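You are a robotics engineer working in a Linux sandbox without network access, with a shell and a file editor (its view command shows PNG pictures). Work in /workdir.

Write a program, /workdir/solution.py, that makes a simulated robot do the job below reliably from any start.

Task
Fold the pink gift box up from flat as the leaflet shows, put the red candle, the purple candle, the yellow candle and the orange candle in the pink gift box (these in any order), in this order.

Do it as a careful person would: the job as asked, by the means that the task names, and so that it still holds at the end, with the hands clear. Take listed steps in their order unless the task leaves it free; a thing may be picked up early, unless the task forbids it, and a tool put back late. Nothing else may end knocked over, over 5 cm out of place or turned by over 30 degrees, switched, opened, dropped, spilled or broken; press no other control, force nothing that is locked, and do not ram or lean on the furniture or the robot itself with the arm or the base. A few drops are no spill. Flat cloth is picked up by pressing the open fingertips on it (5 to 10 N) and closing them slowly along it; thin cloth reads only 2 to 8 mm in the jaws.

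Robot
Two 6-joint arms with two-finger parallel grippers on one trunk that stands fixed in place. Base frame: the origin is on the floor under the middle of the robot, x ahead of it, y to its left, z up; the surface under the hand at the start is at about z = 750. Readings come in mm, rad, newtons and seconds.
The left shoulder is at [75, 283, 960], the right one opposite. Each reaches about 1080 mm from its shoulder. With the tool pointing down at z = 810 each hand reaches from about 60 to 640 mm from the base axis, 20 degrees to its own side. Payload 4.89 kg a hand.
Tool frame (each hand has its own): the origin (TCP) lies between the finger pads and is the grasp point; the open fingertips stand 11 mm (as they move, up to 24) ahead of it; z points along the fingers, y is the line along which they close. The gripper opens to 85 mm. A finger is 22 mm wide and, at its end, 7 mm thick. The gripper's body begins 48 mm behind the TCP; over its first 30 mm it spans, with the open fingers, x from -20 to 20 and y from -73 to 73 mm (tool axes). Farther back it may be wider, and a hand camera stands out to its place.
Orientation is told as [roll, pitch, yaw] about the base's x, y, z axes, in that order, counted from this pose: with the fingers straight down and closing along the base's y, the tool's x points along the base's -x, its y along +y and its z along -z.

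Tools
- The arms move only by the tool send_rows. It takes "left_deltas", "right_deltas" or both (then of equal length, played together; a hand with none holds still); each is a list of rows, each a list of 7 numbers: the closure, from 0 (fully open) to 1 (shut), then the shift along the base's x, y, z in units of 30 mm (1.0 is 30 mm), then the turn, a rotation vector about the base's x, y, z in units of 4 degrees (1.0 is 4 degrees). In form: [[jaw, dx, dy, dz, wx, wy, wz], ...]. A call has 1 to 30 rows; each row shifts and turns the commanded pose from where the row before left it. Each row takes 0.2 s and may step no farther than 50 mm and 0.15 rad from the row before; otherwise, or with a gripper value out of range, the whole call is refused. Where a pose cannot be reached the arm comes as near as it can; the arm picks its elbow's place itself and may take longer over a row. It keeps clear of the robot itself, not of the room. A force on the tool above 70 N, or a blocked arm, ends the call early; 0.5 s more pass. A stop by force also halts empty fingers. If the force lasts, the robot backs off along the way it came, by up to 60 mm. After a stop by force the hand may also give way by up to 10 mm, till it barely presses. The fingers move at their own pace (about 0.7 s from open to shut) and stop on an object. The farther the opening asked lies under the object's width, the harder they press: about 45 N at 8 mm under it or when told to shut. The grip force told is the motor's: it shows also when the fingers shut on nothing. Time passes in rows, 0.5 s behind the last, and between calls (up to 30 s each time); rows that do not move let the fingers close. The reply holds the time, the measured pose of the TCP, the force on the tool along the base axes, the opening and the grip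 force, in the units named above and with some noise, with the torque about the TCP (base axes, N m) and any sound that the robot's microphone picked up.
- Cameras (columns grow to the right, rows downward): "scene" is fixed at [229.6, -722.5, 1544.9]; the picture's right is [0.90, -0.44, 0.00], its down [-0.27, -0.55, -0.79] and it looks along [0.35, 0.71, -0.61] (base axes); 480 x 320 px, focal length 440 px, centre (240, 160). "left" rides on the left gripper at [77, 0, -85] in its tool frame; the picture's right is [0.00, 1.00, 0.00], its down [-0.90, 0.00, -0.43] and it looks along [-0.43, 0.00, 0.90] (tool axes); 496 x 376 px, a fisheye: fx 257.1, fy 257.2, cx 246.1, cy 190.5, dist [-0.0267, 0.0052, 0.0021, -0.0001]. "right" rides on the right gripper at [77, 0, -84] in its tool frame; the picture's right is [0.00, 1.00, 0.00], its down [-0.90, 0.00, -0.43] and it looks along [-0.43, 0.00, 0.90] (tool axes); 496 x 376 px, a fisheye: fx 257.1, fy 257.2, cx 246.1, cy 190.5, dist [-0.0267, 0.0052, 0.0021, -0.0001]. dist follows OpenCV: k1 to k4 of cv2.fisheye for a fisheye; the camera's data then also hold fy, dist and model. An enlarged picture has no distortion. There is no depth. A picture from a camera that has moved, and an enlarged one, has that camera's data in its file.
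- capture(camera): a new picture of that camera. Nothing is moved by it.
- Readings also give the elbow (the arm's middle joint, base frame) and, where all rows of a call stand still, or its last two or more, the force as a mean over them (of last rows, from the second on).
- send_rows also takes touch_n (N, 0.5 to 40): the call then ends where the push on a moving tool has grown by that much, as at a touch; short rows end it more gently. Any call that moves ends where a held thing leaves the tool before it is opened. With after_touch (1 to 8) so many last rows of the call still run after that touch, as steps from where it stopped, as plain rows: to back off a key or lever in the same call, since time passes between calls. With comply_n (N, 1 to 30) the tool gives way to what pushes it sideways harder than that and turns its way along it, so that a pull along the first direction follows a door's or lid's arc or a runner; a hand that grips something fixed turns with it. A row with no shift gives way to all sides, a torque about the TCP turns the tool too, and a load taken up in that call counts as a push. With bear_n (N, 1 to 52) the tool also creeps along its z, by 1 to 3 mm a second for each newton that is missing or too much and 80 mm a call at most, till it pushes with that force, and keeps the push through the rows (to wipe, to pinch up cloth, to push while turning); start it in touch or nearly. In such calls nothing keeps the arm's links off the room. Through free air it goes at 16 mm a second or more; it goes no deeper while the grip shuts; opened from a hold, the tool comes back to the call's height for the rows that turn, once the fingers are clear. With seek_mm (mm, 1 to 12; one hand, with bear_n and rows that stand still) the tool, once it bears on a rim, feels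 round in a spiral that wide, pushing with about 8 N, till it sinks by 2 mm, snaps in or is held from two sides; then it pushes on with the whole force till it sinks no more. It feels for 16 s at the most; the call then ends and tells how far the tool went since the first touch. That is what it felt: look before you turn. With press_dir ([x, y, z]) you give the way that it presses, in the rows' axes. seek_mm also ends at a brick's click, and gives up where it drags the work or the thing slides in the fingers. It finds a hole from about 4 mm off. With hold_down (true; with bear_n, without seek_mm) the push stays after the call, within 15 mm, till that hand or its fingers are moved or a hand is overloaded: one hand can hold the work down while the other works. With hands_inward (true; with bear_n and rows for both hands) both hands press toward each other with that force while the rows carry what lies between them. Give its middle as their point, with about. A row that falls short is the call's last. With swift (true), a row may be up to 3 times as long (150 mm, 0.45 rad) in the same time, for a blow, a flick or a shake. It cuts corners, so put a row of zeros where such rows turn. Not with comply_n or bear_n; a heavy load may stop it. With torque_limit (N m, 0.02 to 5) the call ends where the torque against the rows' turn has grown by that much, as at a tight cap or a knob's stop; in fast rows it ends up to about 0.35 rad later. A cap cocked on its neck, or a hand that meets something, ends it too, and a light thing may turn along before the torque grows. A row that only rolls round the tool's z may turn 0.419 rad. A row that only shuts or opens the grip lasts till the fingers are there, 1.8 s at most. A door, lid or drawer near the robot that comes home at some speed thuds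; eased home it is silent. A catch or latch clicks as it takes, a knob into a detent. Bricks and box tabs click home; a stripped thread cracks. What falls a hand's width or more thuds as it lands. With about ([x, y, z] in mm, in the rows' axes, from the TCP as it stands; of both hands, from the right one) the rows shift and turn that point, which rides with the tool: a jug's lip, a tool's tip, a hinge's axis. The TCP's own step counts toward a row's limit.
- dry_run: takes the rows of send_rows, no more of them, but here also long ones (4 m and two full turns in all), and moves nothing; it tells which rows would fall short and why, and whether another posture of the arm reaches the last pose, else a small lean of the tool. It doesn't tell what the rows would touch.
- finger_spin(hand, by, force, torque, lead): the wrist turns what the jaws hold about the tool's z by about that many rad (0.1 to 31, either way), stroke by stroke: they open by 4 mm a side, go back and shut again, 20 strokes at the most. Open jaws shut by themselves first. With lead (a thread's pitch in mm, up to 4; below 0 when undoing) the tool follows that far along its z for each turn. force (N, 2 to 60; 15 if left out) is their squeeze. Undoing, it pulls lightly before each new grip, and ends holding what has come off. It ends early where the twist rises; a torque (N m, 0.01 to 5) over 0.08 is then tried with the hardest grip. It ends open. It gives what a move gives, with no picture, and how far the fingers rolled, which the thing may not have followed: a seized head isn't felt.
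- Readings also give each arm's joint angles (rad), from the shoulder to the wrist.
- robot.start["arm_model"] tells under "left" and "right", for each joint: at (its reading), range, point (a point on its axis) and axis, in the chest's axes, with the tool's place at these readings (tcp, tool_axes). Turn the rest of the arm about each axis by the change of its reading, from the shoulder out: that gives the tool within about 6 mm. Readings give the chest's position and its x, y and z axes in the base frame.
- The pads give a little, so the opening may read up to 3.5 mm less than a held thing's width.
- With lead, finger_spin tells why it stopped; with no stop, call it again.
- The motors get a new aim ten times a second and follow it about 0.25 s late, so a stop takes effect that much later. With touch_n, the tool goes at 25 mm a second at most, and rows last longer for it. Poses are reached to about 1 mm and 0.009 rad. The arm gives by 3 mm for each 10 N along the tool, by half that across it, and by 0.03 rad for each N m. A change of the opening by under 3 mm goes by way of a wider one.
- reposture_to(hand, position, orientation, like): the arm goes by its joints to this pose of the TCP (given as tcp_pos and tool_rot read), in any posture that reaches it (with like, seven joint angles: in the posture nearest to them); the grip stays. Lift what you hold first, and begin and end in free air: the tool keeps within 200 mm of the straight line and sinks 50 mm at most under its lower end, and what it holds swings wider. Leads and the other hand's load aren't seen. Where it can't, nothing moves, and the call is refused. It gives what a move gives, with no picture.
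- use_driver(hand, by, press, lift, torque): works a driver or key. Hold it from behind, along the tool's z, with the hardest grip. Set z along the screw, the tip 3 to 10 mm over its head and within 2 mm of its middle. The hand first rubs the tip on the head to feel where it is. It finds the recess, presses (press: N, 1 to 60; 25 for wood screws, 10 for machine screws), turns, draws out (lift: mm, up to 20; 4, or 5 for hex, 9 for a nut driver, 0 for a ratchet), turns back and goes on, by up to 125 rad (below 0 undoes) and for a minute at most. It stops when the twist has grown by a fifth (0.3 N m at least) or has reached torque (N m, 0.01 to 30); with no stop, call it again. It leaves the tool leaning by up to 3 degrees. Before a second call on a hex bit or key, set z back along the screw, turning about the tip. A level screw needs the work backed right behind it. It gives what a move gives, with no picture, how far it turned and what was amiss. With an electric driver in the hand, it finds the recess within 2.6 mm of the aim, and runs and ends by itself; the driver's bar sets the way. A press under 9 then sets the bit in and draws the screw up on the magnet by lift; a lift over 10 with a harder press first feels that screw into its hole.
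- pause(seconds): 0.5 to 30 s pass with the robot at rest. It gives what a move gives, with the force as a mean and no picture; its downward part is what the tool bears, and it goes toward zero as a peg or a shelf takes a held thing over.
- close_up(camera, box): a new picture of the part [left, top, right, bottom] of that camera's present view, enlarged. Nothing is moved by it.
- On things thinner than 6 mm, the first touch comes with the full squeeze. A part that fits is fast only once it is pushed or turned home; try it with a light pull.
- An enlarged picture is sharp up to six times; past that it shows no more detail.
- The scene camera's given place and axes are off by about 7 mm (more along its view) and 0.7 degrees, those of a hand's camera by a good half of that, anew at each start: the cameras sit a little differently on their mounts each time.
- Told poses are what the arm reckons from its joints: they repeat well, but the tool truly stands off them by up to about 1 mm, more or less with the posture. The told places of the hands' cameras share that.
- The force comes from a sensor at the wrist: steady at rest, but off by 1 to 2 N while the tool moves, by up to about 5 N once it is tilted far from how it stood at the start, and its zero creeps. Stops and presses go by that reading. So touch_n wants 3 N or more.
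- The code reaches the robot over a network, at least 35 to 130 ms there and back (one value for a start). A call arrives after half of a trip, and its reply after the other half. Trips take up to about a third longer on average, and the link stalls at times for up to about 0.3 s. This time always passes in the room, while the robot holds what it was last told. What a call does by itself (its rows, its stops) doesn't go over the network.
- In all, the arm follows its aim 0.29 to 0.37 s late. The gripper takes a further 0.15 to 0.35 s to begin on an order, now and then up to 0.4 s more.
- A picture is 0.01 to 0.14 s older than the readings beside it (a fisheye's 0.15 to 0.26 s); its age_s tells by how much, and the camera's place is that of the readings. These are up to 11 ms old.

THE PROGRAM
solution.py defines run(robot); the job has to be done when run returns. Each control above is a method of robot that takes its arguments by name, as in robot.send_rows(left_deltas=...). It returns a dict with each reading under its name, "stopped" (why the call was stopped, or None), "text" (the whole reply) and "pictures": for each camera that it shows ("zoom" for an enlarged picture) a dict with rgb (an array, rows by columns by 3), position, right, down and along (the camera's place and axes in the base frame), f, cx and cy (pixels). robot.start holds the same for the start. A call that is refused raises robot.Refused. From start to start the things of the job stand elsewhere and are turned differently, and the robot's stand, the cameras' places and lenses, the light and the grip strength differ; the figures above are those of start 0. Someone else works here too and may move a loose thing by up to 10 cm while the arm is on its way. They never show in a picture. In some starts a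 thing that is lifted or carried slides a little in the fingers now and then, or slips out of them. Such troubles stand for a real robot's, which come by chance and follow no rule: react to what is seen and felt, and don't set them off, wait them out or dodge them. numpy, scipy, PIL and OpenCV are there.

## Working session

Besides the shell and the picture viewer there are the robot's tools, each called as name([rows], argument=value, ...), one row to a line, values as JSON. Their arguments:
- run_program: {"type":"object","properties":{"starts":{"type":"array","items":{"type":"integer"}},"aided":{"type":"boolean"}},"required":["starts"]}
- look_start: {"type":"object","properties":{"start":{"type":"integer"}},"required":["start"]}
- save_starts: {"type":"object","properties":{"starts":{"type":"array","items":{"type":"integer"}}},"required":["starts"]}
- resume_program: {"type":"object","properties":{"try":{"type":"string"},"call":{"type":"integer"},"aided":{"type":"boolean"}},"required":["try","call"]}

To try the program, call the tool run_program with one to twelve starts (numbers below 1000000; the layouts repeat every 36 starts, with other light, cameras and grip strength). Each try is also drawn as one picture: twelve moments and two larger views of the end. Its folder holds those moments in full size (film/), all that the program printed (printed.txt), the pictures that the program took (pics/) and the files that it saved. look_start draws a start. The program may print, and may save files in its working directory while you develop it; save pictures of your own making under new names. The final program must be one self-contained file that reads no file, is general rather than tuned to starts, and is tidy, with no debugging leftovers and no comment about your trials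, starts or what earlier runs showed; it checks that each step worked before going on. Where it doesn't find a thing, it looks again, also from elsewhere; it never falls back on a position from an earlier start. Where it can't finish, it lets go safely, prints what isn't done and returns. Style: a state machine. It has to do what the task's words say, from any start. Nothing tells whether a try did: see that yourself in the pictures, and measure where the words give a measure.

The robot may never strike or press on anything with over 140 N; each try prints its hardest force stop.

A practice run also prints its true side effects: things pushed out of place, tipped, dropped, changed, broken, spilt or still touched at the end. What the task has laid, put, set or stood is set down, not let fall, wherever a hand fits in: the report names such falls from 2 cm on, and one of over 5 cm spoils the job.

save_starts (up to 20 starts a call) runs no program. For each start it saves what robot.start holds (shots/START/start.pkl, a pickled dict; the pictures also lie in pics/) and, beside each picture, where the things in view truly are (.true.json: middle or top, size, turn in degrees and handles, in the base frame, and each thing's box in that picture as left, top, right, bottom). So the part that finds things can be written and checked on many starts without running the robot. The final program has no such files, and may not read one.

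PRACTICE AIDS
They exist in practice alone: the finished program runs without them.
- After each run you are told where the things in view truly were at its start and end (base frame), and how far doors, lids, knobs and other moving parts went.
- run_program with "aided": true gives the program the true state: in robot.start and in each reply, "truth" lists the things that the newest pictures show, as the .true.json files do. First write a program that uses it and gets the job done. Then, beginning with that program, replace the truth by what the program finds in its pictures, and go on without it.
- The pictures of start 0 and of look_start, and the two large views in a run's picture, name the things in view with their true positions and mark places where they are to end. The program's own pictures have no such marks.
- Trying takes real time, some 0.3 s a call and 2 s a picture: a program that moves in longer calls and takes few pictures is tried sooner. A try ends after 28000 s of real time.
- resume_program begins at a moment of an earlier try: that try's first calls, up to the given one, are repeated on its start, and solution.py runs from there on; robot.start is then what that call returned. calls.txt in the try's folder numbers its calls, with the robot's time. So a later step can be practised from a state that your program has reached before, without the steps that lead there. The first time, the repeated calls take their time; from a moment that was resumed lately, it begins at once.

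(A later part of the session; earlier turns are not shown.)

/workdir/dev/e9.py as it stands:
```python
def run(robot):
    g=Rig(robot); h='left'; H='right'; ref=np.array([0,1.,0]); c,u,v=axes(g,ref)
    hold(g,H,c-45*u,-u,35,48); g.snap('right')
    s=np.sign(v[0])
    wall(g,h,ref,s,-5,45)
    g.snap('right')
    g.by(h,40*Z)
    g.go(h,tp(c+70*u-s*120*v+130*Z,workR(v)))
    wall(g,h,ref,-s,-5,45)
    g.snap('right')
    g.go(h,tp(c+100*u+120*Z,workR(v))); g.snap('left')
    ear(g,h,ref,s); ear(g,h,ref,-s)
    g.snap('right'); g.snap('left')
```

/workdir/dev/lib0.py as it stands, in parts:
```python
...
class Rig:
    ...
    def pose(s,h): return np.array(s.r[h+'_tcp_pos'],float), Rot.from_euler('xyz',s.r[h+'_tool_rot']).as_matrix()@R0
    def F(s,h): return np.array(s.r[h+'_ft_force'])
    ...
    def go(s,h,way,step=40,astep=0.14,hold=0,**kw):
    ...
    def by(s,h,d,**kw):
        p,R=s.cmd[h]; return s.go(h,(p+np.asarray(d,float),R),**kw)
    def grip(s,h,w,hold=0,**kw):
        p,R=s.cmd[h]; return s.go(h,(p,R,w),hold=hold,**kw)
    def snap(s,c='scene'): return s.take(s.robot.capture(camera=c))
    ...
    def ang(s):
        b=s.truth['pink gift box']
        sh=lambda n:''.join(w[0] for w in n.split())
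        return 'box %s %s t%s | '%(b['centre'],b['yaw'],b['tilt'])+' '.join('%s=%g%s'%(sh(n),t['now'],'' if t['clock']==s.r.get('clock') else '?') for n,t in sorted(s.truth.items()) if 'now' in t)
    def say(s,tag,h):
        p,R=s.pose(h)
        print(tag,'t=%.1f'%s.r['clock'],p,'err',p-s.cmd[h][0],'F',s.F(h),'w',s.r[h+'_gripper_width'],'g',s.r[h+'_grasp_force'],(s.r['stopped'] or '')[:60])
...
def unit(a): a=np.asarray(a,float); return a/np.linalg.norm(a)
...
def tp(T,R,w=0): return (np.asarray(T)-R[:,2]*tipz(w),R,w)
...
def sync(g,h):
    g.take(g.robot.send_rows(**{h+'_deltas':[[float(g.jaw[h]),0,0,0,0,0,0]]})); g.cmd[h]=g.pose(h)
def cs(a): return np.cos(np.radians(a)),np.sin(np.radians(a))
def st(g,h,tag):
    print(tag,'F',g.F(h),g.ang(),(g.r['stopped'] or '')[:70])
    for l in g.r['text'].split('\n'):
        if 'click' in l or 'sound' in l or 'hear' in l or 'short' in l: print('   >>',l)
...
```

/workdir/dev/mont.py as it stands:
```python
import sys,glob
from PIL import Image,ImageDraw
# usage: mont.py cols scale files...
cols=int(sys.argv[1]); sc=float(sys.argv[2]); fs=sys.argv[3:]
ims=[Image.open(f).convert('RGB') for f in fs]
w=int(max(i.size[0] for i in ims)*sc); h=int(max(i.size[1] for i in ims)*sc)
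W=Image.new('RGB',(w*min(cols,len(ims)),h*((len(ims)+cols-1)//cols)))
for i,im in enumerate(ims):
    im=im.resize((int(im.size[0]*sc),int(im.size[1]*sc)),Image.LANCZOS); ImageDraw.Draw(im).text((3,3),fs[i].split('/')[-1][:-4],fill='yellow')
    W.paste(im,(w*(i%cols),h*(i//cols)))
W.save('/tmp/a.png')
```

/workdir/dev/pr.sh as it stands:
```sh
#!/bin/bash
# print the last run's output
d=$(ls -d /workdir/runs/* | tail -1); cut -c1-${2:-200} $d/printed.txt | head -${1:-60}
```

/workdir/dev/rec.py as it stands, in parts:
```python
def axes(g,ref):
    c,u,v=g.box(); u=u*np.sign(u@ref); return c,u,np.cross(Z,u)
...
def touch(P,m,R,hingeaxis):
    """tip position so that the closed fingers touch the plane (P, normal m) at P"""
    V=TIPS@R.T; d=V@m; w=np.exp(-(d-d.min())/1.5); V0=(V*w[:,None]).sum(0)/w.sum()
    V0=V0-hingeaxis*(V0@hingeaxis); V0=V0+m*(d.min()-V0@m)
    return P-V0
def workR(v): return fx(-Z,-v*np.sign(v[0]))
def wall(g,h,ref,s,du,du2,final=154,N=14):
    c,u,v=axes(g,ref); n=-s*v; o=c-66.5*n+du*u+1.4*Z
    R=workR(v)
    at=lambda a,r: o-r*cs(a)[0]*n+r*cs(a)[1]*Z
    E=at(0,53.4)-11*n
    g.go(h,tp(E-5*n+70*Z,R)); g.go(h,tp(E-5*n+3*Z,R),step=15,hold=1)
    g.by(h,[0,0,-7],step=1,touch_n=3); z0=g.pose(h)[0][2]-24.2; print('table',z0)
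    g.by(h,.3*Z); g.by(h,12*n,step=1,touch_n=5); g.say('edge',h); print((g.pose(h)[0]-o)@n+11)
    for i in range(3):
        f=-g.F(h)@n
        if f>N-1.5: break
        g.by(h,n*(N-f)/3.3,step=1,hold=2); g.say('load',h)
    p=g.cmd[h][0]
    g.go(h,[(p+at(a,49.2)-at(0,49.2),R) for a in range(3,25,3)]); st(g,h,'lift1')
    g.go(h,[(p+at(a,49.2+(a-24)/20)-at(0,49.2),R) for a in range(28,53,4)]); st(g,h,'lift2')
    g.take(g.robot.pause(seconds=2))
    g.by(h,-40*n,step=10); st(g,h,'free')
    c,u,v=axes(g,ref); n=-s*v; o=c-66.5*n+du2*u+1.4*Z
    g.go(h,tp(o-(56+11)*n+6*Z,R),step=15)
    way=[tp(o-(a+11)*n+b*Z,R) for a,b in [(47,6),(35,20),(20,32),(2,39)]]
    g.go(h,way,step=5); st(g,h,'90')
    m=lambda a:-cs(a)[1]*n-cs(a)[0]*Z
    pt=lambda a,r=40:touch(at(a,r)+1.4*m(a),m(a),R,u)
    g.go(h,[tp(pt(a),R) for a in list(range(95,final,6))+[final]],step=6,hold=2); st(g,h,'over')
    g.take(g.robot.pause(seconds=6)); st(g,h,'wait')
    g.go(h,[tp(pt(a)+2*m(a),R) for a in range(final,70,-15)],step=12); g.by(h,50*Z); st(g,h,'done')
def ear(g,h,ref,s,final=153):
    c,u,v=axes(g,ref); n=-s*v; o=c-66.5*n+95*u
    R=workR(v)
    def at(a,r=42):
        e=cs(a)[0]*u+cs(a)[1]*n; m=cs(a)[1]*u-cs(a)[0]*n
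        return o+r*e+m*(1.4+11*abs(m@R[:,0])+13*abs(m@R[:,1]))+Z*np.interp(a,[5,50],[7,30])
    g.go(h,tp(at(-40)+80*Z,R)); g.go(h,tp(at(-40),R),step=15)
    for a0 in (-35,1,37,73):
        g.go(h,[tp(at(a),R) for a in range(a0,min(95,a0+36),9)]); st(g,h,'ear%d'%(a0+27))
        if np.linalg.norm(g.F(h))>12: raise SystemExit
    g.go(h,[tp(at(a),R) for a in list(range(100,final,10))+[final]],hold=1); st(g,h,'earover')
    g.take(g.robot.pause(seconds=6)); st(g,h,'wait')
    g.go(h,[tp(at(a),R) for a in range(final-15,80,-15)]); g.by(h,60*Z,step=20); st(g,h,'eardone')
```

run_program(starts=[3], aided=true)

```text
start 3: the program ran to its end; ended at 120 s after 61 calls; force stops 0; side effects: gift box is still touched; gift box left front ear is still touched; gift box front is still touched; picture: runs/019_start3/film.png
truly, at the start (base frame, mm): pink gift box middle [496.0, 197.0, 751.0], turned -110.0 degrees; red candle middle [525.0, 496.0, 769.0], turned -157.0 degrees; pink gift box inside top [500.0, 195.0, 753.0], turned -110.0 degrees; purple candle middle [725.0, 350.0, 769.0], turned 96.0 degrees; yellow candle middle [408.0, -153.0, 769.0], turned 86.0 degrees; orange candle middle [556.0, -116.0, 769.0], turned -178.0 degrees; pink gift box left front ear middle [451.0, 345.0, 751.0], turned to 0.0 degrees (shut 90.0, open 0.0); pink gift box left outer wall middle [538.0, 314.0, 751.0], turned to 0.0 degrees (shut 90.0, open 0.0); pink gift box left wall top middle [548.0, 342.0, 751.0], turned to 0.0 degrees (shut 90.0, open 0.0); pink gift box left inner wall middle [558.0, 370.0, 751.0], turned to 0.0 degrees (shut 90.0, open 0.0); pink gift box front wall middle [408.0, 228.0, 751.0], turned to 0.0 degrees (shut 90.0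, open 0.0); pink gift box right back ear middle [541.0, 49.0, 751.0], turned to 0.0 degrees (shut 90.0, open 0.0); pink gift box right inner wall middle [434.0, 23.0, 751.0], turned to 0.0 degrees (shut 90.0, open 0.0); pink gift box right wall top middle [444.0, 51.0, 751.0], turned to 0.0 degrees (shut 90.0, open 0.0); pink gift box right outer wall middle [454.0, 79.0, 751.0], turned to 0.0 degrees (shut 90.0, open 0.0); pink gift box left back ear middle [624.0, 283.0, 751.0], turned to 0.0 degrees (shut 90.0, open 0.0)
truly, at the end (base frame, mm): pink gift box middle [501.0, 196.0, 751.0], turned -111.0 degrees; red candle middle [525.0, 496.0, 769.0], turned -157.0 degrees; pink gift box inside top [505.0, 195.0, 753.0], turned -111.0 degrees; purple candle middle [725.0, 350.0, 769.0], turned 96.0 degrees; yellow candle middle [408.0, -153.0, 769.0], turned 86.0 degrees; orange candle middle [556.0, -116.0, 769.0], turned -178.0 degrees; pink gift box left front ear middle [502.0, 330.0, 769.0], turned to -3.1 degrees (shut 90.0, open 0.0); pink gift box right outer wall middle [456.0, 80.0, 752.0], turned to 0.1 degrees (shut 90.0, open 0.0); pink gift box left outer wall middle [547.0, 313.0, 751.0], turned to 0.0 degrees (shut 90.0, open 0.0); pink gift box front wall middle [458.0, 213.0, 769.0], turned to 139.1 degrees (shut 90.0, open 0.0); pink gift box left wall top middle [558.0, 341.0, 751.0], turned to 0.0 degrees (shut 90.0, open 0.0); pink gift box right front ear middle [408.0, 100.0, 773.0], turned to -14.1 degrees (shut 90.0, open 0.0); pink gift box left inner wall middle [568.0, 368.0, 752.0], turned to -0.0 degrees (shut 90.0, open 0.0); pink gift box back wall middle [567.0, 171.0, 778.0], turned to 81.0 degrees (shut 90.0, open 0.0);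 pink gift box left back ear middle [575.0, 272.0, 781.0], turned to 85.3 degrees (shut 90.0, open 0.0); pink gift box right wall top middle [445.0, 52.0, 752.0], turned to -0.0 degrees (shut 90.0, open 0.0)
truly, parts that move: pink gift box left front ear turns from 90 (shut) to 0 (open) degrees: 0 at the start, -27.9 to 0 on the way, -3.1 at the end; pink gift box left outer wall turns from 90 (shut) to 0 (open) degrees: 0 at the start, 0 to 0.4 on the way, 0 at the end; pink gift box left wall top turns from 90 (shut) to 0 (open) degrees: 0 at the start, 0 to 0 on the way, 0 at the end; pink gift box left inner wall turns from 90 (shut) to 0 (open) degrees: 0 at the start, 0 to 0 on the way, -0 at the end; pink gift box front wall turns from 90 (shut) to 0 (open) degrees: 0 at the start, 0 to 146.8 on the way, 139.1 at the end; pink gift box right back ear turns from 90 (shut) to 0 (open) degrees: 0 at the start, -26.1 to 0 on the way, -10.8 at the end; pink gift box right inner wall turns from 90 (shut) to 0 (open) degrees: 0 at the start, 0 to 0 on the way, -0 at the end; pink gift box right wall top turns from 90 (shut) to 0 (open) degrees: 0 at the start, 0 to 0 on the way, -0 at the end
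-10.8 rfe=0.1 riw=-0 row=0.1 rwt=-0 
free F [-0.8 -1.   0.6] box [498.0, 198.0, 751.0] -109.0 t0 | bw=85.3 fw=23.4 lbe=-10.8 lfe=-0 liw=0? low=0.3 lwt=-0? rbe=-10.8 rfe=0.1 riw=-0 row=0.1 rwt=-0 
90 F [-3.8  2.1 -1.2] box [498.0, 198.0, 751.0] -109.0 t0 | bw=85.3 fw=88 lbe=-10.8? lfe=-0 liw=0? low=0.3 lwt=-0 rbe=-10.8 rfe=0.1 riw=-0 row=0.1 rwt=-0 
over F [-10.6   4.3  11.1] box [499.0, 197.0, 751.0] -110.0 t0 | bw=85.3 fw=145.5 lbe=-10.8? lfe=-23.6 liw=0? low=0.1 lwt=-0 rbe=-10.8 rfe=-23.6 riw=-0 row=0.1 rwt=-0 
wait F [-7.9  3.7  8.8] box [499.0, 197.0, 751.0] -110.0 t0 | bw=85.3 fw=146.8 lbe=-10.8? lfe=-27.9 liw=0? low=0.1 lwt=-0 rbe=-10.8 rfe=-27.9 riw=-0 row=0.1 rwt=-0 
done F [-0.2  0.2 -0.6] box [499.0, 197.0, 751.0] -110.0 t0 | bw=85.3 fw=139.3 lbe=-10.8? lfe=-14.6 liw=0? low=0.1 lwt=-0 rbe=-10.8 rfe=-14.6 riw=-0 row=0.1 rwt=-0 
ear-8 F [ 0.2 -1.2 -0.5] box [499.0, 197.0, 751.0] -110.0 t0 | bw=85.4 fw=139.2 lbe=-3.6 lfe=-14.6? liw=-0 low=0.1 lwt=-0 rbe=-10.8 rfe=-14.5 riw=-0? row=0.1 rwt=-0 
ear28 F [ 1.2  0.6 -1. ] box [499.0, 197.0, 751.0] -110.0 t0 | bw=90.1 fw=139.2 lbe=22.6 lfe=-14.6? liw=-0 low=0.1 lwt=-0 rbe=-10.8 rfe=-14.5 riw=-0? row=0.1 rwt=-0 
ear64 F [ 0.6  0.5 -1.3] box [499.0, 197.0, 751.0] -110.0 t0 | bw=91.6 fw=139.2 lbe=60.2 lfe=-14.5 liw=-0 low=0.1 lwt=-0 rbe=-10.8 rfe=-14.5 riw=-0? row=0.1 rwt=-0? 
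ear100 F [ 0.9  1.  -1.3] box [499.0, 197.0, 751.0] -110.0 t0 | bw=91.4 fw=139.2 lbe=91.6 lfe=-14.5 liw=-0 low=0.1 lwt=-0 rbe=-10.8 rfe=-14.5 riw=-0? row=0.1 rwt=-0? 
earover F [-0.4  0.6 -0.1] box [499.0, 197.0, 751.0] -110.0 t0 | bw=82.5 fw=139.2 lbe=145.5 lfe=-14.5 liw=-0? low=0.1 lwt=-0 rbe=-10.8 rfe=-14.5 riw=-0? row=0.1 rwt=-0 
wait F [-0.4  0.8 -0.4] box [499.0, 197.0, 751.0] -110.0 t0 | bw=82.4 fw=139.2 lbe=145.3 lfe=-14.5 liw=-0? low=0.1 lwt=-0 rbe=-10.8 rfe=-14.5 riw=-0? row=0.1 rwt=-0 
eardone F [-0.2  0.6 -0.2] box [499.0, 197.0, 751.0] -110.0 t0 | bw=81 fw=139.2 lbe=85.4 lfe=-14.5 liw=-0? low=0.1 lwt=-0 rbe=-10.8 rfe=-14.5 riw=-0? row=0.1 rwt=-0 
ear-8 F [-0.9  0.  -0.3] box [499.0, 198.0, 751.0] -110.0 t0 | bw=81 fw=139.2 lbe=85.4? lfe=-14.5 liw=-0 low=0.1 lwt=-0 rbe=-10.8 rfe=-14.5 riw=-0? row=0.1 rwt=-0 
ear28 F [-1.7  0.6  0.5] box [500.0, 197.0, 751.0] -111.0 t0 | bw=81 fw=139 lbe=85.4? lfe=-6.1 liw=-0 low=0.4 lwt=-0 rbe=-10.8 rfe=-14.1 riw=-0? row=0.1 rwt=-0 
ear64 F [-9.5  9.4  7.8] box [501.0, 196.0, 751.0] -111.0 t0 | bw=81 fw=139.1 lbe=85.3 lfe=-3.1 liw=-0 low=0 lwt=0 rbe=-10.8? rfe=-14.1 riw=-0? row=0.1 rwt=-0
```

```bash
cd /workdir; dev/pr.sh 30
```

```text
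hold t=7.8 [475.1 141.2 777.8] err [0. 0. 0.] F [-8.5 -6.5 48.2] w 0.0 g 21.6 
table 749.9
edge t=18.2 [616.9 147.9 775. ] err [0. 0. 0.] F [ 2.6 -0.3  0.4] w 0.0 g 23.3 stopped in row 9 (left hand): the force on the tool changed 
-52.902026890306566
load t=20.0 [616.6 148.1 775.4] err [ 3.  -1.   0.4] F [10.5 -4.7  0. ] w 0.0 g 20.7 
load t=21.3 [616.6 148.2 775.4] err [ 3.7 -1.1  0.4] F [10.8 -3.8  0. ] w 0.0 g 21.3 
load t=22.5 [616.5 148.3 775.4] err [ 4.3 -1.3  0.4] F [12.8 -5.   0.3] w 0.0 g 21.0 
lift1 F [12.7 -4.9 -0.5] box [496.0, 197.0, 751.0] -109.0 t0 | bw=22.9 fw=0 lbe=-0 lfe=0 liw=0? low=0 lwt=0? rbe=0 rfe=0 riw=-0 row=0.1 rwt=-0 
lift2 F [ 0.2  0.3 -0.4] box [496.0, 197.0, 751.0] -109.0 t0 | bw=12.8 fw=0 lbe=-0 lfe=0? liw=0? low=0 lwt=-0 rbe=0 rfe=0 riw=-0 row=0.1 rwt=-0 
free F [-0.5 -0.1 -0.7] box [496.0, 197.0, 751.0] -109.0 t0 | bw=12.8 fw=0 lbe=-0 lfe=0 liw=0? low=0 lwt=-0? rbe=0 rfe=0 riw=-0 row=0.1 rwt=-0 
90 F [ 3.2 -1.4 -1.4] box [496.0, 198.0, 751.0] -109.0 t0 | bw=86.8 fw=0 lbe=-0 lfe=0? liw=0? low=0 lwt=-0 rbe=0 rfe=0 riw=-0 row=0.1 rwt=-0 
over F [ 7.5 -4.8 10.5] box [496.0, 198.0, 751.0] -109.0 t0 | bw=143.4 fw=0 lbe=-18.4 lfe=0? liw=0? low=0 lwt=-0 rbe=-18.4 rfe=0 riw=-0 row=0.1 rwt=-0 
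wait F [ 6.4 -3.4  9. ] box [496.0, 198.0, 751.0] -109.0 t0 | bw=145.6 fw=0 lbe=-26.1 lfe=0? liw=0? low=0 lwt=-0 rbe=-26.1 rfe=0 riw=-0 row=0.1 rwt=-0 
done F [-0.5  0.6 -0.5] box [496.0, 198.0, 751.0] -109.0 t0 | bw=85.3 fw=0 lbe=-10.8 lfe=0? liw=0? low=0 lwt=-0 rbe=-10.8 rfe=0 riw=-0 row=0.1 rwt=-0 
table 750.0
edge t=59.2 [367.  236.  774.2] err [0. 0. 0.] F [-0.4 -0.2  0.9] w 0.0 g 23.9 stopped in row 3 (left hand): the force on the tool changed 
-56.84348612168385
load t=61.2 [370.2 234.9 774.4] err [-0.7  0.3  0.2] F [-1.1  0.1  0.1] w 0.0 g 20.8 
load t=63.1 [370.6 234.7 774.1] err [-4.   1.3 -0.1] F [-9.6  4.4  0.9] w 0.0 g 20.9 
load t=64.5 [371.1 234.8 774.4] err [-4.5  1.8  0.2] F [-12.1   5.5   1.7] w 0.0 g 20.5 
lift1 F [-12.4   5.1  -1.5] box [497.0, 198.0, 751.0] -109.0 t0 | bw=85.3 fw=19.3 lbe=-10.8 lfe=-0 liw=0? low=0.3 lwt=-0? rbe=-10.8 rfe=0.1 riw=-0 row=0.1 rwt=-0 
lift2 F [-9.7  4.   4.7] box [497.0, 198.0, 751.0] -109.0 t0 | bw=85.3 fw=49.2 lbe=-10.8 lfe=-0 liw=0? low=0.3 lwt=-0? rbe=-10.8 rfe=0.1 riw=-0 row=0.1 rwt=-0 
free F [-0.8 -1.   0.6] box [498.0, 198.0, 751.0] -109.0 t0 | bw=85.3 fw=23.4 lbe=-10.8 lfe=-0 liw=0? low=0.3 lwt=-0? rbe=-10.8 rfe=0.1 riw=-0 row=0.1 rwt=-0 
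90 F [-3.8  2.1 -1.2] box [498.0, 198.0, 751.0] -109.0 t0 | bw=85.3 fw=88 lbe=-10.8? lfe=-0 liw=0? low=0.3 lwt=-0 rbe=-10.8 rfe=0.1 riw=-0 row=0.1 rwt=-0 
over F [-10.6   4.3  11.1] box [499.0, 197.0, 751.0] -110.0 t0 | bw=85.3 fw=145.5 lbe=-10.8? lfe=-23.6 liw=0? low=0.1 lwt=-0 rbe=-10.8 rfe=-23.6 riw=-0 row=0.1 rwt=-0 
wait F [-7.9  3.7  8.8] box [499.0, 197.0, 751.0] -110.0 t0 | bw=85.3 fw=146.8 lbe=-10.8? lfe=-27.9 liw=0? low=0.1 lwt=-0 rbe=-10.8 rfe=-27.9 riw=-0 row=0.1 rwt=-0 
done F [-0.2  0.2 -0.6] box [499.0, 197.0, 751.0] -110.0 t0 | bw=85.3 fw=139.3 lbe=-10.8? lfe=-14.6 liw=0? low=0.1 lwt=-0 rbe=-10.8 rfe=-14.6 riw=-0 row=0.1 rwt=-0 
ear-8 F [ 0.2 -1.2 -0.5] box [499.0, 197.0, 751.0] -110.0 t0 | bw=85.4 fw=139.2 lbe=-3.6 lfe=-14.6? liw=-0 low=0.1 lwt=-0 rbe=-10.8 rfe=-14.5 riw=-0? row=0.1 rwt=-0 
ear28 F [ 1.2  0.6 -1. ] box [499.0, 197.0, 751.0] -110.0 t0 | bw=90.1 fw=139.2 lbe=22.6 lfe=-14.6? liw=-0 low=0.1 lwt=-0 rbe=-10.8 rfe=-14.5 riw=-0? row=0.1 rwt=-0 
ear64 F [ 0.6  0.5 -1.3] box [499.0, 197.0, 751.0] -110.0 t0 | bw=91.6 fw=139.2 lbe=60.2 lfe=-14.5 liw=-0 low=0.1 lwt=-0 rbe=-10.8 rfe=-14.5 riw=-0? row=0.1 rwt=-0? 
```

```bash
cd /workdir; python3 - <<'E'
s=open('dev/rec.py').read()
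a=s.index("    g.go(h,[(p+at(a,49.2)-at(0,49.2),R) for a in range(3,25,3)])"); b=s.index("    m=lambda a:")
s=s[:a]+'''    g.go(h,[(p+at(a,49.2)-at(0,49.2),R) for a in range(4,41,4)],hold=4); st(g,h,'lift1')
    g.by(h,-26*n,step=10); st(g,h,'free')
    c,u,v=axes(g,ref); n=-s*v; o=c-66.5*n+du*u+1.4*Z
    def second(a):
        d=np.interp(a,[8,14,30,60],[0,3.5,3.5,0])
        return o+(du2-du)*u*np.clip((a-45)/45,0,1)*0-((53.4-d)*cs(a)[0]+1.4*cs(a)[1]+11)*n+((53.4-d)*cs(a)[1]-np.interp(a,[45,90],[7.5,14]))*Z
    g.go(h,tp(second(8)-4*n,R),step=15)
    for rng in (range(8,30,4),range(32,60,6),range(62,91,7)):
        g.go(h,[tp(second(a),R) for a in rng]); st(g,h,'second')
    g.by(h,-16*n-5*Z); g.by(h,(du2-du)*u); o=o+(du2-du)*u
'''+s[b:]
s=s.replace("for a in list(range(95,final,6))+[final]],step=6,hold=2); st(g,h,'over')","for a in list(range(80,final,6))+[final]],step=6,hold=2); st(g,h,'over')").replace("final=154,N=14","final=141,N=14")
s=s.replace("g.by(h,.3*Z); g.by(h,12*n,step=1,touch_n=5)","g.by(h,12*n,step=1,touch_n=6)").replace("final=153","final=158")
s+='''
def flap(g,h,ref):
    c,u,v=axes(g,ref); R=workR(v); o=c+98.3*u+1.4*Z; L=112.
    at=lambda a,r: o+r*cs(a)[0]*u+r*cs(a)[1]*Z
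    E=at(0,L)+7*u
    g.go(h,tp(E+5*u+90*Z,R)); g.go(h,tp(E+5*u+3*Z,R),step=15,hold=1)
    g.by(h,[0,0,-7],step=1,touch_n=3); g.by(h,-12*u,step=1,touch_n=5); g.say('edge',h); print((g.pose(h)[0]-o)@u-7)
    for i in range(3):
        g.grip(h,0,hold=2); f=g.F(h)@u; g.say('load',h)
        if f>6: break
        g.by(h,-u*(8-f)/3.3,step=1)
    p=g.cmd[h][0]
    for rng in (range(2,13,2),range(14,27,3),range(29,42,3)):
        g.go(h,[(p+at(a,L-2-min(a,15)/15)-at(0,L-2),R) for a in rng]); st(g,h,'lift')
    g.grip(h,0,hold=5)
    g.by(h,40*u,step=15); st(g,h,'free'); g.snap('right')
def flap2(g,h,ref):
    c,u,v=axes(g,ref); R=workR(v); o=c+98.3*u+1.4*Z; L=112.
    def second(a):
        d=np.interp(a,[8,12,30,60],[0,2.5,2.5,1])
        return o+((L-d)*cs(a)[0]+1.4*cs(a)[1]+13)*u+((L-d)*cs(a)[1]-np.interp(a,[45,90],[14,20]))*Z
    g.go(h,tp(second(8)+5*u,R),step=15)
    for rng in (range(8,30,3),range(32,60,4),range(62,91,4)):
        g.go(h,[tp(second(a),R) for a in rng]); st(g,h,'second')
    g.snap('right')
    top=c+95*u+54.4*Z
    m=lambda b: cs(b)[0]*u+cs(b)[1]*Z
    pt=lambda b,r=40: touch(top-r*cs(b)[1]*u+r*cs(b)[0]*Z+3.4*m(b),m(b),R,v)
    for rng in (range(0,31,6),range(36,61,6),range(66,91,6)):
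        g.go(h,[tp(pt(b),R) for b in rng],hold=1); st(g,h,'roll'); g.snap('right')
'''
open('dev/rec.py','w').write(s)
E
cat >> dev/e9.py <<'E'
    flap(g,h,ref); flap2(g,h,ref)
E
cat dev/lib0.py dev/rec.py dev/e9.py > solution.py
```

```text
(no output)
```

run_program(starts=[3], aided=true)

```text
start 3: the program ran to its end; ended at 167 s after 95 calls; force stops 1, the hardest at 70 N; side effects: gift box is still touched; picture: runs/020_start3/film.png
truly, at the start (base frame, mm): pink gift box middle [496.0, 197.0, 751.0], turned -110.0 degrees; red candle middle [525.0, 496.0, 769.0], turned -157.0 degrees; pink gift box inside top [500.0, 195.0, 753.0], turned -110.0 degrees; purple candle middle [725.0, 350.0, 769.0], turned 96.0 degrees; yellow candle middle [408.0, -153.0, 769.0], turned 86.0 degrees; orange candle middle [556.0, -116.0, 769.0], turned -178.0 degrees; pink gift box left front ear middle [451.0, 345.0, 751.0], turned to 0.0 degrees (shut 90.0, open 0.0); pink gift box left outer wall middle [538.0, 314.0, 751.0], turned to 0.0 degrees (shut 90.0, open 0.0); pink gift box left wall top middle [548.0, 342.0, 751.0], turned to 0.0 degrees (shut 90.0, open 0.0); pink gift box left inner wall middle [558.0, 370.0, 751.0], turned to 0.0 degrees (shut 90.0, open 0.0); pink gift box front wall middle [408.0, 228.0, 751.0], turned to 0.0 degrees (shut 90.0, open 0.0); pink gift box right back ear middle [541.0, 49.0, 751.0], turned to 0.0 degrees (shut 90.0, open 0.0); pink gift box right inner wall middle [434.0, 23.0, 751.0], turned to 0.0 degrees (shut 90.0, open 0.0); pink gift box right wall top middle [444.0, 51.0, 751.0], turned to 0.0 degrees (shut 90.0, open 0.0); pink gift box right outer wall middle [454.0, 79.0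, 751.0], turned to 0.0 degrees (shut 90.0, open 0.0); pink gift box left back ear middle [624.0, 283.0, 751.0], turned to 0.0 degrees (shut 90.0, open 0.0)
truly, at the end (base frame, mm): pink gift box middle [472.0, 188.0, 751.0], turned -90.0 degrees; red candle middle [525.0, 496.0, 769.0], turned -157.0 degrees; pink gift box inside top [476.0, 188.0, 753.0], turned -90.0 degrees; purple candle middle [725.0, 350.0, 769.0], turned 96.0 degrees; yellow candle middle [408.0, -153.0, 769.0], turned 86.0 degrees; orange candle middle [556.0, -116.0, 769.0], turned -178.0 degrees; pink gift box back wall middle [543.0, 189.0, 778.0], turned to 80.3 degrees (shut 90.0, open 0.0); pink gift box right outer wall middle [473.0, 63.0, 752.0], turned to 0.1 degrees (shut 90.0, open 0.0); pink gift box right back ear middle [544.0, 64.0, 776.0], turned to -0.8 degrees (shut 90.0, open 0.0); pink gift box left outer wall middle [472.0, 313.0, 752.0], turned to 0.8 degrees (shut 90.0, open 0.0); pink gift box front wall middle [379.0, 188.0, 754.0], turned to 5.1 degrees (shut 90.0, open 0.0); pink gift box right wall top middle [473.0, 34.0, 752.0], turned to -0.0 degrees (shut 90.0, open 0.0); pink gift box left back ear middle [542.0, 313.0, 777.0], turned to 1.3 degrees (shut 90.0, open 0.0); pink gift box right front ear middle [381.0, 64.0, 754.0], turned to 0.0 degrees (shut 90.0, open 0.0); pink gift box left wall top middle [472.0, 343.0, 752.0], turned to 0.6 degrees (shut 90.0, open 0.0); pink gift box left front ear middle [380.0, 313.0, 754.0], turned to -0.0 degrees (shut 90.0, open 0.0)
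truly, parts that move: pink gift box left front ear turns from 90 (shut) to 0 (open) degrees: 0 at the start, 0 to 0 on the way, -0 at the end; pink gift box left outer wall turns from 90 (shut) to 0 (open) degrees: 0 at the start, 0 to 0.9 on the way, 0.8 at the end; pink gift box left wall top turns from 90 (shut) to 0 (open) degrees: 0 at the start, -0.1 to 0.6 on the way, 0.6 at the end; pink gift box left inner wall turns from 90 (shut) to 0 (open) degrees: 0 at the start, 0 to 0.4 on the way, 0.4 at the end; pink gift box front wall turns from 90 (shut) to 0 (open) degrees: 0 at the start, 0 to 5.3 on the way, 5.1 at the end; pink gift box right back ear turns from 90 (shut) to 0 (open) degrees: 0 at the start, -5.4 to 0 on the way, -0.8 at the end; pink gift box right inner wall turns from 90 (shut) to 0 (open) degrees: 0 at the start, 0 to 0 on the way, -0 at the end; pink gift box right wall top turns from 90 (shut) to 0 (open) degrees: 0 at the start, 0 to 0 on the way, -0 at the end
ox [472.0, 200.0, 751.0] -90.0 t0 | bw=80.5 fw=5.1 lbe=1.3 lfe=-0 liw=-0 low=0.1 lwt=-0 rbe=-0.8 rfe=0? riw=-0? row=0.1 rwt=-0 
earover F [ 0.4  0.4 -0.3] box [472.0, 200.0, 751.0] -90.0 t0 | bw=80.5 fw=5.1 lbe=1.3 lfe=-0 liw=-0? low=0.1 lwt=-0 rbe=-0.8 rfe=0 riw=-0? row=0.1 rwt=-0 
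wait F [-0.1  0.   0.2] box [472.0, 200.0, 751.0] -90.0 t0 | bw=80.5 fw=5.1 lbe=1.3 lfe=-0 liw=-0? low=0.1 lwt=-0 rbe=-0.8 rfe=0 riw=-0? row=0.1 rwt=-0 
eardone F [ 0.   0.2 -0.9] box [472.0, 200.0, 751.0] -90.0 t0 | bw=80.5 fw=5.1 lbe=1.3? lfe=-0 liw=-0? low=0.1 lwt=-0 rbe=-0.8 rfe=0 riw=-0 row=0.1 rwt=-0 
edge t=136.8 [471.5 410.8 774. ] err [ 0.2  0.1 -0.1] F [-0.5  0.8 -0.7] w 0.0 g 23.7 
105.5
load t=138.1 [471.5 410.9 774. ] err [ 0.2  0.2 -0.1] F [ 0.   0.7 -0.4] w 0.0 g 23.2 
load t=140.6 [471.7 408.4 774.5] err [ 0.4 -0.1  0.4] F [ 0.   0.8 -0.1] w 0.0 g 23.4 
load t=143.1 [471.2 407.  774.4] err [-0.1  0.7  0.3] F [-0.5  0.9 -0.6] w 0.0 g 23.7 
lift F [ 0.3  0.5 -0.6] box [472.0, 188.0, 751.0] -90.0 t0 | bw=80.3 fw=5.1 lbe=1.3 lfe=-0? liw=0.4 low=0.9 lwt=0.6 rbe=-0.8 rfe=0 riw=-0? row=0.1 rwt=-0 
lift F [-0.1  0.3 -0.7] box [472.0, 188.0, 751.0] -90.0 t0 | bw=80.3 fw=5.1 lbe=1.3 lfe=-0? liw=0.4 low=0.9 lwt=0.6 rbe=-0.8 rfe=0 riw=-0? row=0.1 rwt=-0 
lift F [-0.4  0.7 -0.7] box [472.0, 188.0, 751.0] -90.0 t0 | bw=80.3 fw=5.1 lbe=1.3 lfe=-0? liw=0.4 low=0.9 lwt=0.6 rbe=-0.8 rfe=0 riw=-0? row=0.1 rwt=-0 
free F [ 0.6 -0.3 -0.3] box [472.0, 188.0, 751.0] -90.0 t0 | bw=80.3 fw=5.1 lbe=1.3? lfe=-0? liw=0.4 low=0.9 lwt=0.6 rbe=-0.8 rfe=0 riw=-0 row=0.1 rwt=-0 
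second F [ 0.   0.7 -1.1] box [472.0, 188.0, 751.0] -90.0 t0 | bw=80.3 fw=5.1 lbe=1.3 lfe=-0? liw=0.4 low=0.8 lwt=0.6 rbe=-0.8 rfe=0 riw=-0? row=0.1 rwt=-0 
second F [ 0.1  0.6 -0.8] box [472.0, 188.0, 751.0] -90.0 t0 | bw=80.3 fw=5.1 lbe=1.3 lfe=-0? liw=0.4 low=0.8 lwt=0.6 rbe=-0.8 rfe=0 riw=-0? row=0.1 rwt=-0 
second F [-0.6  0.  -1.2] box [472.0, 188.0, 751.0] -90.0 t0 | bw=80.3 fw=5.1 lbe=1.3 lfe=-0? liw=0.4 low=0.8 lwt=0.6 rbe=-0.8 rfe=0 riw=-0? row=0.1 rwt=-0 
roll F [ 0.1  0.3 -0.2] box [472.0, 188.0, 751.0] -90.0 t0 | bw=80.3 fw=5.1 lbe=1.3 lfe=-0? liw=0.4? low=0.8 lwt=0.6 rbe=-0.8 rfe=0 riw=-0 row=0.1 rwt=-0 
roll F [ 0.1  0.3 -0.4] box [472.0, 188.0, 751.0] -90.0 t0 | bw=80.3 fw=5.1 lbe=1.3 lfe=-0? liw=0.4? low=0.8 lwt=0.6 rbe=-0.8 rfe=0 riw=-0 row=0.1 rwt=-0 
roll F [0.6 0.2 0.2] box [472.0, 188.0, 751.0] -90.0 t0 | bw=80.3 fw=5.1 lbe=1.3 lfe=-0 liw=0.4? low=0.8 lwt=0.6 rbe=-0.8 rfe=0 riw=-0? row=0.1 rwt=-0
```

```bash
cd /workdir; dev/pr.sh 46 150;  python3 dev/mont.py 3 1 $(ls $(ls -d runs/* | tail -1)/pics/*.png | tail -6)
```

```text
hold t=7.8 [475.4 141.5 778. ] err [0. 0. 0.] F [-8.4 -6.3 48.3] w 0.0 g 21.2 
table 750.0
edge t=17.5 [616.9 148.2 774.2] err [0. 0. 0.] F [ 2.4 -0.3  0.4] w 0.0 g 20.9 stopped in row 9 (left hand): the force on the tool changed 
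-52.79942084730887
load t=19.3 [616.8 148.2 774.5] err [ 3.2 -1.2  0.3] F [10.9 -2.5  0.3] w 0.0 g 20.2 
load t=20.6 [616.5 148.2 775.2] err [ 3.7 -1.5  1. ] F [12.7 -5.8  0.2] w 0.0 g 20.7 
lift1 F [11.8 -3.8  4. ] box [496.0, 197.0, 751.0] -109.0 t0 | bw=39.6 fw=0 lbe=-0 lfe=0 liw=0? low=0 lwt=0? rbe=0 rfe=0 riw=-0 row=0.1 rwt=-0 
free F [-0.1  0.1 -0.6] box [496.0, 197.0, 751.0] -109.0 t0 | bw=15.8 fw=0 lbe=-0 lfe=0 liw=0? low=0 lwt=0? rbe=0 rfe=0 riw=-0 row=0.1 rwt=-0 
second F [ 3.9 -0.9 -1.1] box [496.0, 198.0, 751.0] -109.0 t0 | bw=30 fw=0 lbe=-0 lfe=0 liw=0? low=0 lwt=0? rbe=0 rfe=0 riw=-0 row=0.1 rwt=-0 
second F [ 4.  -1.4 -2. ] box [496.0, 198.0, 751.0] -109.0 t0 | bw=53 fw=0 lbe=-0 lfe=0? liw=0? low=0 lwt=-0 rbe=0 rfe=0 riw=-0 row=0.1 rwt=-0 
second F [ 3.7 -1.3  0. ] box [497.0, 198.0, 751.0] -109.0 t0 | bw=87.5 fw=0 lbe=-0 lfe=0? liw=0? low=0 lwt=-0 rbe=0 rfe=0 riw=-0 row=0.1 rwt=-0 
over F [ 5.  -2.8  3.9] box [497.0, 198.0, 751.0] -109.0 t0 | bw=136.8 fw=0 lbe=-4.3 lfe=0? liw=0? low=0 lwt=-0 rbe=-4.3 rfe=0 riw=-0 row=0.1 rwt=-0 
wait F [ 5.  -2.1  4.1] box [497.0, 198.0, 751.0] -109.0 t0 | bw=137.2 fw=0 lbe=-5.4 lfe=0? liw=0? low=0 lwt=-0 rbe=-5.4 rfe=0 riw=-0 row=0.1 rwt=-0 
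done F [-0.4  0.2  0.2] box [497.0, 198.0, 751.0] -109.0 t0 | bw=80.5 fw=0 lbe=-0.9 lfe=0? liw=0? low=0 lwt=-0 rbe=-0.9 rfe=0 riw=-0 row=0.1 rwt=-0 
table 749.6999999999999
edge t=56.4 [368.8 235.9 774. ] err [0. 0. 0.] F [1.  0.2 0.3] w 0.0 g 23.3 stopped in row 4 (left hand): the force on the tool changed 
-56.054514445758684
load t=58.5 [371.6 235.2 774.2] err [-1.5  0.8  0.2] F [-3.8  2.3  0. ] w 0.0 g 20.5 
load t=60.1 [371.9 235.1 774.3] err [-3.9  1.6  0.3] F [-12.2   5.5   5.1] w 0.0 g 20.3 
lift1 F [-0.5 -0.5  0.2] box [499.0, 197.0, 751.0] -110.0 t0 | bw=80.4 fw=2.8 lbe=-0.8 lfe=-0 liw=0? low=0.3 lwt=-0? rbe=-0.8 rfe=0.1 riw=-0 row=0.8 r
free F [ 0.3  0.2 -0.3] box [499.0, 198.0, 751.0] -110.0 t0 | bw=80.4 fw=2.8 lbe=-0.8 lfe=-0 liw=0? low=0.3 lwt=-0? rbe=-0.8 rfe=0.1 riw=-0 row=0.8 rw
second F [-0.2 -0.4 -0.5] box [502.0, 197.0, 751.0] -111.0 t0 | bw=80.3 fw=5.3 lbe=-0.8 lfe=-0 liw=0? low=0.2 lwt=-0? rbe=-0.8 rfe=0.1 riw=-0 row=0.7 
second F [-0.2  0.3  0.1] box [502.0, 197.0, 751.0] -111.0 t0 | bw=80.3 fw=5.3 lbe=-0.8 lfe=-0 liw=0? low=0.2 lwt=-0? rbe=-0.8 rfe=0.1 riw=-0 row=0.7 
second F [-0.4  0.1 -0.1] box [502.0, 197.0, 751.0] -111.0 t0 | bw=80.3 fw=5.2 lbe=-0.8? lfe=-0 liw=0? low=0.2 lwt=-0.1 rbe=-0.8 rfe=0.1 riw=-0 row=0.
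over F [ 0.2 -1.   0.7] box [502.0, 197.0, 751.0] -111.0 t0 | bw=80.3 fw=5.2 lbe=-0.8? lfe=-0 liw=0? low=0.2 lwt=-0.1 rbe=-0.8 rfe=0.1 riw=-0 row=0.6 
wait F [ 0.3 -0.6  0.7] box [502.0, 197.0, 751.0] -111.0 t0 | bw=80.3 fw=5.2 lbe=-0.8? lfe=-0 liw=0? low=0.2 lwt=-0.1 rbe=-0.8 rfe=0 riw=-0 row=0.6 rw
done F [ 0.4 -0.4  0.3] box [502.0, 197.0, 751.0] -111.0 t0 | bw=80.3 fw=5.2 lbe=-0.8? lfe=-0 liw=0? low=0.2 lwt=-0.1 rbe=-0.8 rfe=0 riw=-0 row=0.6 rw
ear-8 F [ 0.2 -0.9 -0.4] box [502.0, 197.0, 751.0] -111.0 t0 | bw=80.3 fw=5.2 lbe=3.8 lfe=-0? liw=-0 low=0.2 lwt=-0.1 rbe=-0.8 rfe=0 riw=-0? row=0.6 r
ear28 F [ 1.4  0.2 -0.9] box [498.0, 198.0, 751.0] -107.0 t0 | bw=87.9 fw=5.2 lbe=8.7 lfe=-0? liw=-0 low=0.2 lwt=-0.1 rbe=-0.8 rfe=0 riw=-0? row=0.6 r
ear64 F [ 0.7  0.3 -0.1] box [488.0, 200.0, 751.0] -100.0 t0 | bw=91.8 fw=5.2 lbe=9.3 lfe=-0? liw=-0 low=0.1 lwt=-0.1 rbe=-0.8 rfe=0 riw=-0? row=0.4 r
ear100 F [1.1 0.8 1. ] box [480.0, 200.0, 751.0] -95.0 t0 | bw=98 fw=5.1 lbe=1.5 lfe=-0? liw=-0 low=0.1 lwt=-0.1 rbe=-0.8 rfe=0 riw=-0? row=0.2 rwt=-0
earover F [ 0.   0.  -0.2] box [475.0, 199.0, 751.0] -92.0 t0 | bw=89.7 fw=5.1 lbe=1.4 lfe=-0? liw=-0? low=0.1 lwt=-0 rbe=-0.8 rfe=0 riw=-0 row=0.2 rw
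wait F [-0.2  0.5 -0.9] box [475.0, 200.0, 751.0] -92.0 t0 | bw=89.6 fw=5.1 lbe=1.4 lfe=-0? liw=-0? low=0.1 lwt=-0.1 rbe=-0.8 rfe=0 riw=-0 row=0.2 rwt
eardone F [ 0.   0.2 -0.5] box [472.0, 200.0, 751.0] -90.0 t0 | bw=80.5 fw=5.1 lbe=1.4 lfe=-0? liw=-0? low=0.1 lwt=-0 rbe=-0.8 rfe=0 riw=-0 row=0.1 rw
ear-8 F [ 0.   0.2 -0.2] box [472.0, 200.0, 751.0] -90.0 t0 | bw=80.5 fw=5.1 lbe=1.4? lfe=-0 liw=-0 low=0.1 lwt=-0 rbe=-0.8 rfe=0 riw=-0? row=0.1 rwt=
ear28 F [ 0.2  0.2 -0.6] box [472.0, 200.0, 751.0] -90.0 t0 | bw=80.5 fw=5.1 lbe=1.4? lfe=-0 liw=-0 low=0.1 lwt=-0 rbe=-0.8 rfe=0 riw=-0? row=0.1 rwt=
ear64 F [-0.4 -0.4 -0.1] box [472.0, 200.0, 751.0] -90.0 t0 | bw=80.5 fw=5.1 lbe=1.3 lfe=-0 liw=-0 low=0.1 lwt=-0 rbe=-0.8 rfe=0? riw=-0? row=0.1 rwt=
ear100 F [-0.3  0.9 -1.1] box [472.0, 200.0, 751.0] -90.0 t0 | bw=80.5 fw=5.1 lbe=1.3 lfe=-0 liw=-0 low=0.1 lwt=-0 rbe=-0.8 rfe=0? riw=-0? row=0.1 rwt
earover F [ 0.4  0.4 -0.3] box [472.0, 200.0, 751.0] -90.0 t0 | bw=80.5 fw=5.1 lbe=1.3 lfe=-0 liw=-0? low=0.1 lwt=-0 rbe=-0.8 rfe=0 riw=-0? row=0.1 rw
wait F [-0.1  0.   0.2] box [472.0, 200.0, 751.0] -90.0 t0 | bw=80.5 fw=5.1 lbe=1.3 lfe=-0 liw=-0? low=0.1 lwt=-0 rbe=-0.8 rfe=0 riw=-0? row=0.1 rwt=-
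eardone F [ 0.   0.2 -0.9] box [472.0, 200.0, 751.0] -90.0 t0 | bw=80.5 fw=5.1 lbe=1.3? lfe=-0 liw=-0? low=0.1 lwt=-0 rbe=-0.8 rfe=0 riw=-0 row=0.1 rw
edge t=136.8 [471.5 410.8 774. ] err [ 0.2  0.1 -0.1] F [-0.5  0.8 -0.7] w 0.0 g 23.7 
105.5
load t=138.1 [471.5 410.9 774. ] err [ 0.2  0.2 -0.1] F [ 0.   0.7 -0.4] w 0.0 g 23.2 
load t=140.6 [471.7 408.4 774.5] err [ 0.4 -0.1  0.4] F [ 0.   0.8 -0.1] w 0.0 g 23.4 
load t=143.1 [471.2 407.  774.4] err [-0.1  0.7  0.3] F [-0.5  0.9 -0.6] w 0.0 g 23.7 
```

View /tmp/a.png

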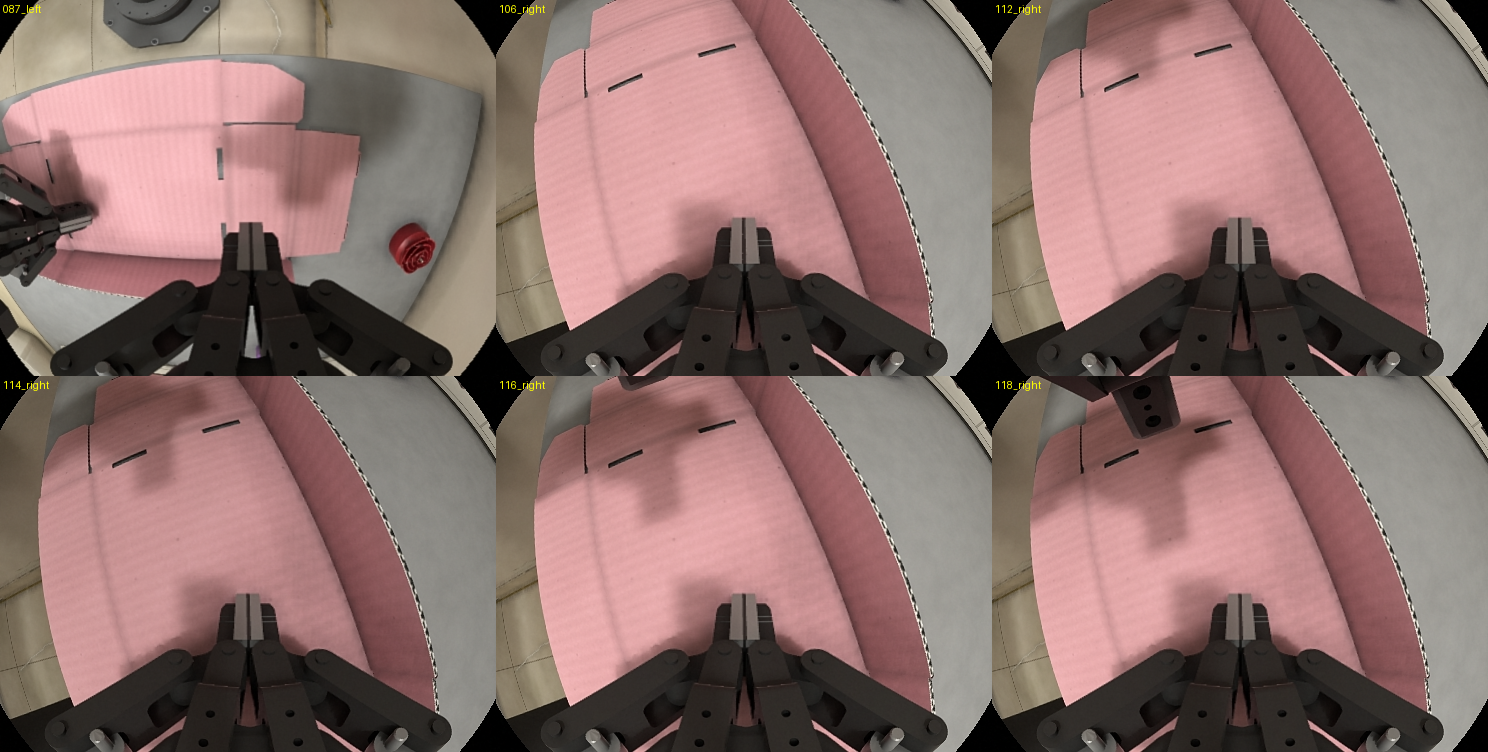

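```bash
cd /workdir; grep -n "stopped" runs/020_start3/printed.txt | sed 's/box.*rwt=[-0-9.?]*//' | cut -c1-200; sed -n 24,40p runs/020_start3/calls.txt; python3 - <<'E'
import pickle
st=pickle.load(open('/workdir/shots/3/start.pkl','rb'))
print(st['text'][:3000])
E
```

```text
3:edge t=17.5 [616.9 148.2 774.2] err [0. 0. 0.] F [ 2.4 -0.3  0.4] w 0.0 g 20.9 stopped in row 9 (left hand): the force on the tool changed 
16:edge t=56.4 [368.8 235.9 774. ] err [0. 0. 0.] F [1.  0.2 0.3] w 0.0 g 23.3 stopped in row 4 (left hand): the force on the tool changed 
20:lift1 F [-0.5 -0.5  0.2]  stopped in row 8 (right hand): the force on the tool passed its limit 
24 48.2 s send_rows
25 50.1 s send_rows
26 51.3 s send_rows
27 53.2 s send_rows
28 55.0 s send_rows
29 56.4 s send_rows
30 58.5 s send_rows
31 60.1 s send_rows
32 62.2 s send_rows
33 63.5 s send_rows
34 65.4 s send_rows
35 67.2 s send_rows
36 68.9 s send_rows
37 70.5 s send_rows
38 71.4 s send_rows
39 72.5 s send_rows
40 76.1 s send_rows
clock: 0.0
left_tcp_pos: [447.1, 338.0, 1066.1]
left_tool_rot: [0.002, 0.002, 0.002]
left_ft_force: [0.0, 0.0, 0.0]
left_moment: [0.0, 0.0, 0.0]
left_gripper_width: 85.2
left_grasp_force: 0.1
left_joint angles: [-0.136, -0.274, 0.0, 2.0, 1.726, 1.573, -0.136]
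left_elbow: [-53.0, 397.1, 1369.0]
right_tcp_pos: [559.2, -40.0, 1079.4]
right_tool_rot: [0.0, 0.0, -0.002]
right_ft_force: [0.0, 0.0, 0.0]
right_moment: [0.0, 0.0, 0.0]
right_gripper_width: 85.2
right_grasp_force: 0.1
right_joint angles: [0.436, 0.295, 0.0, 1.393, 1.688, 1.571, 0.436]
right_elbow: [169.0, -361.8, 1367.0]
chest position: [0.0, 0.1, 959.9]
chest axes: [[1.0, -0.0002, 0.0], [0.0002, 1.0, 0.0], [0.0, 0.0, 1.0]]
```

```bash
cd /workdir; python3 - <<'E'
s=open('dev/rec.py').read()
a=s.index("def wall("); b=s.index("    c,u,v=axes(g,ref); n=-s*v; o=c-66.5*n+du*u+1.4*Z\n    def second")
s=s[:a]+'''def wall(g,h,ref,s,du,du2,final=141,N=14):
    c,u,v=axes(g,ref); n=-s*v; o=c-66.5*n+du*u+1.4*Z
    R=workR(v)
    at=lambda a,r: o-r*cs(a)[0]*n+r*cs(a)[1]*Z
    E=at(0,53.4)-11*n
    g.go(h,tp(E-5*n+70*Z,R)); g.go(h,tp(E-5*n+3*Z,R),step=15,hold=1)
    g.by(h,[0,0,-7],step=1,touch_n=3); z0=g.pose(h)[0][2]-24.2; print('table',z0)
    g.by(h,.9*Z,hold=1); g.by(h,12*n,step=1,touch_n=6); g.say('edge',h); print((g.pose(h)[0]-o)@n+11)
    g.grip(h,0,hold=5,bear_n=N,press_dir=list(n)); g.say('load',h); print(g.F('right'))
    p=g.cmd[h][0]
    g.go(h,[(p+at(a,53.4)-at(0,53.4),R) for a in range(4,41,4)],hold=3,bear_n=N,press_dir=list(unit(o-at(12,53)))); st(g,h,'lift1')
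    g.by(h,-26*n,step=10); sync(g,h); st(g,h,'free')
'''+s[b:]
open('dev/rec.py','w').write(s)
s=open('dev/lib0.py').read()
s=s.replace("print(tag,'F',g.F(h),g.ang(),(g.r['stopped'] or '')[:70])","print(tag,'F',g.F(h),(g.r['stopped'] or '')[:70],g.ang())\n    if 'limit' in (g.r['stopped'] or ''): raise SystemExit")
s=s.replace("if 'now' in t)","if 'now' in t and abs(t['now'])>1.5)")
open('dev/lib0.py','w').write(s)
E
sed -i 's/35,48/35,40/' dev/e9.py; cat dev/lib0.py dev/rec.py dev/e9.py > solution.py
```

```text
(no output)
```

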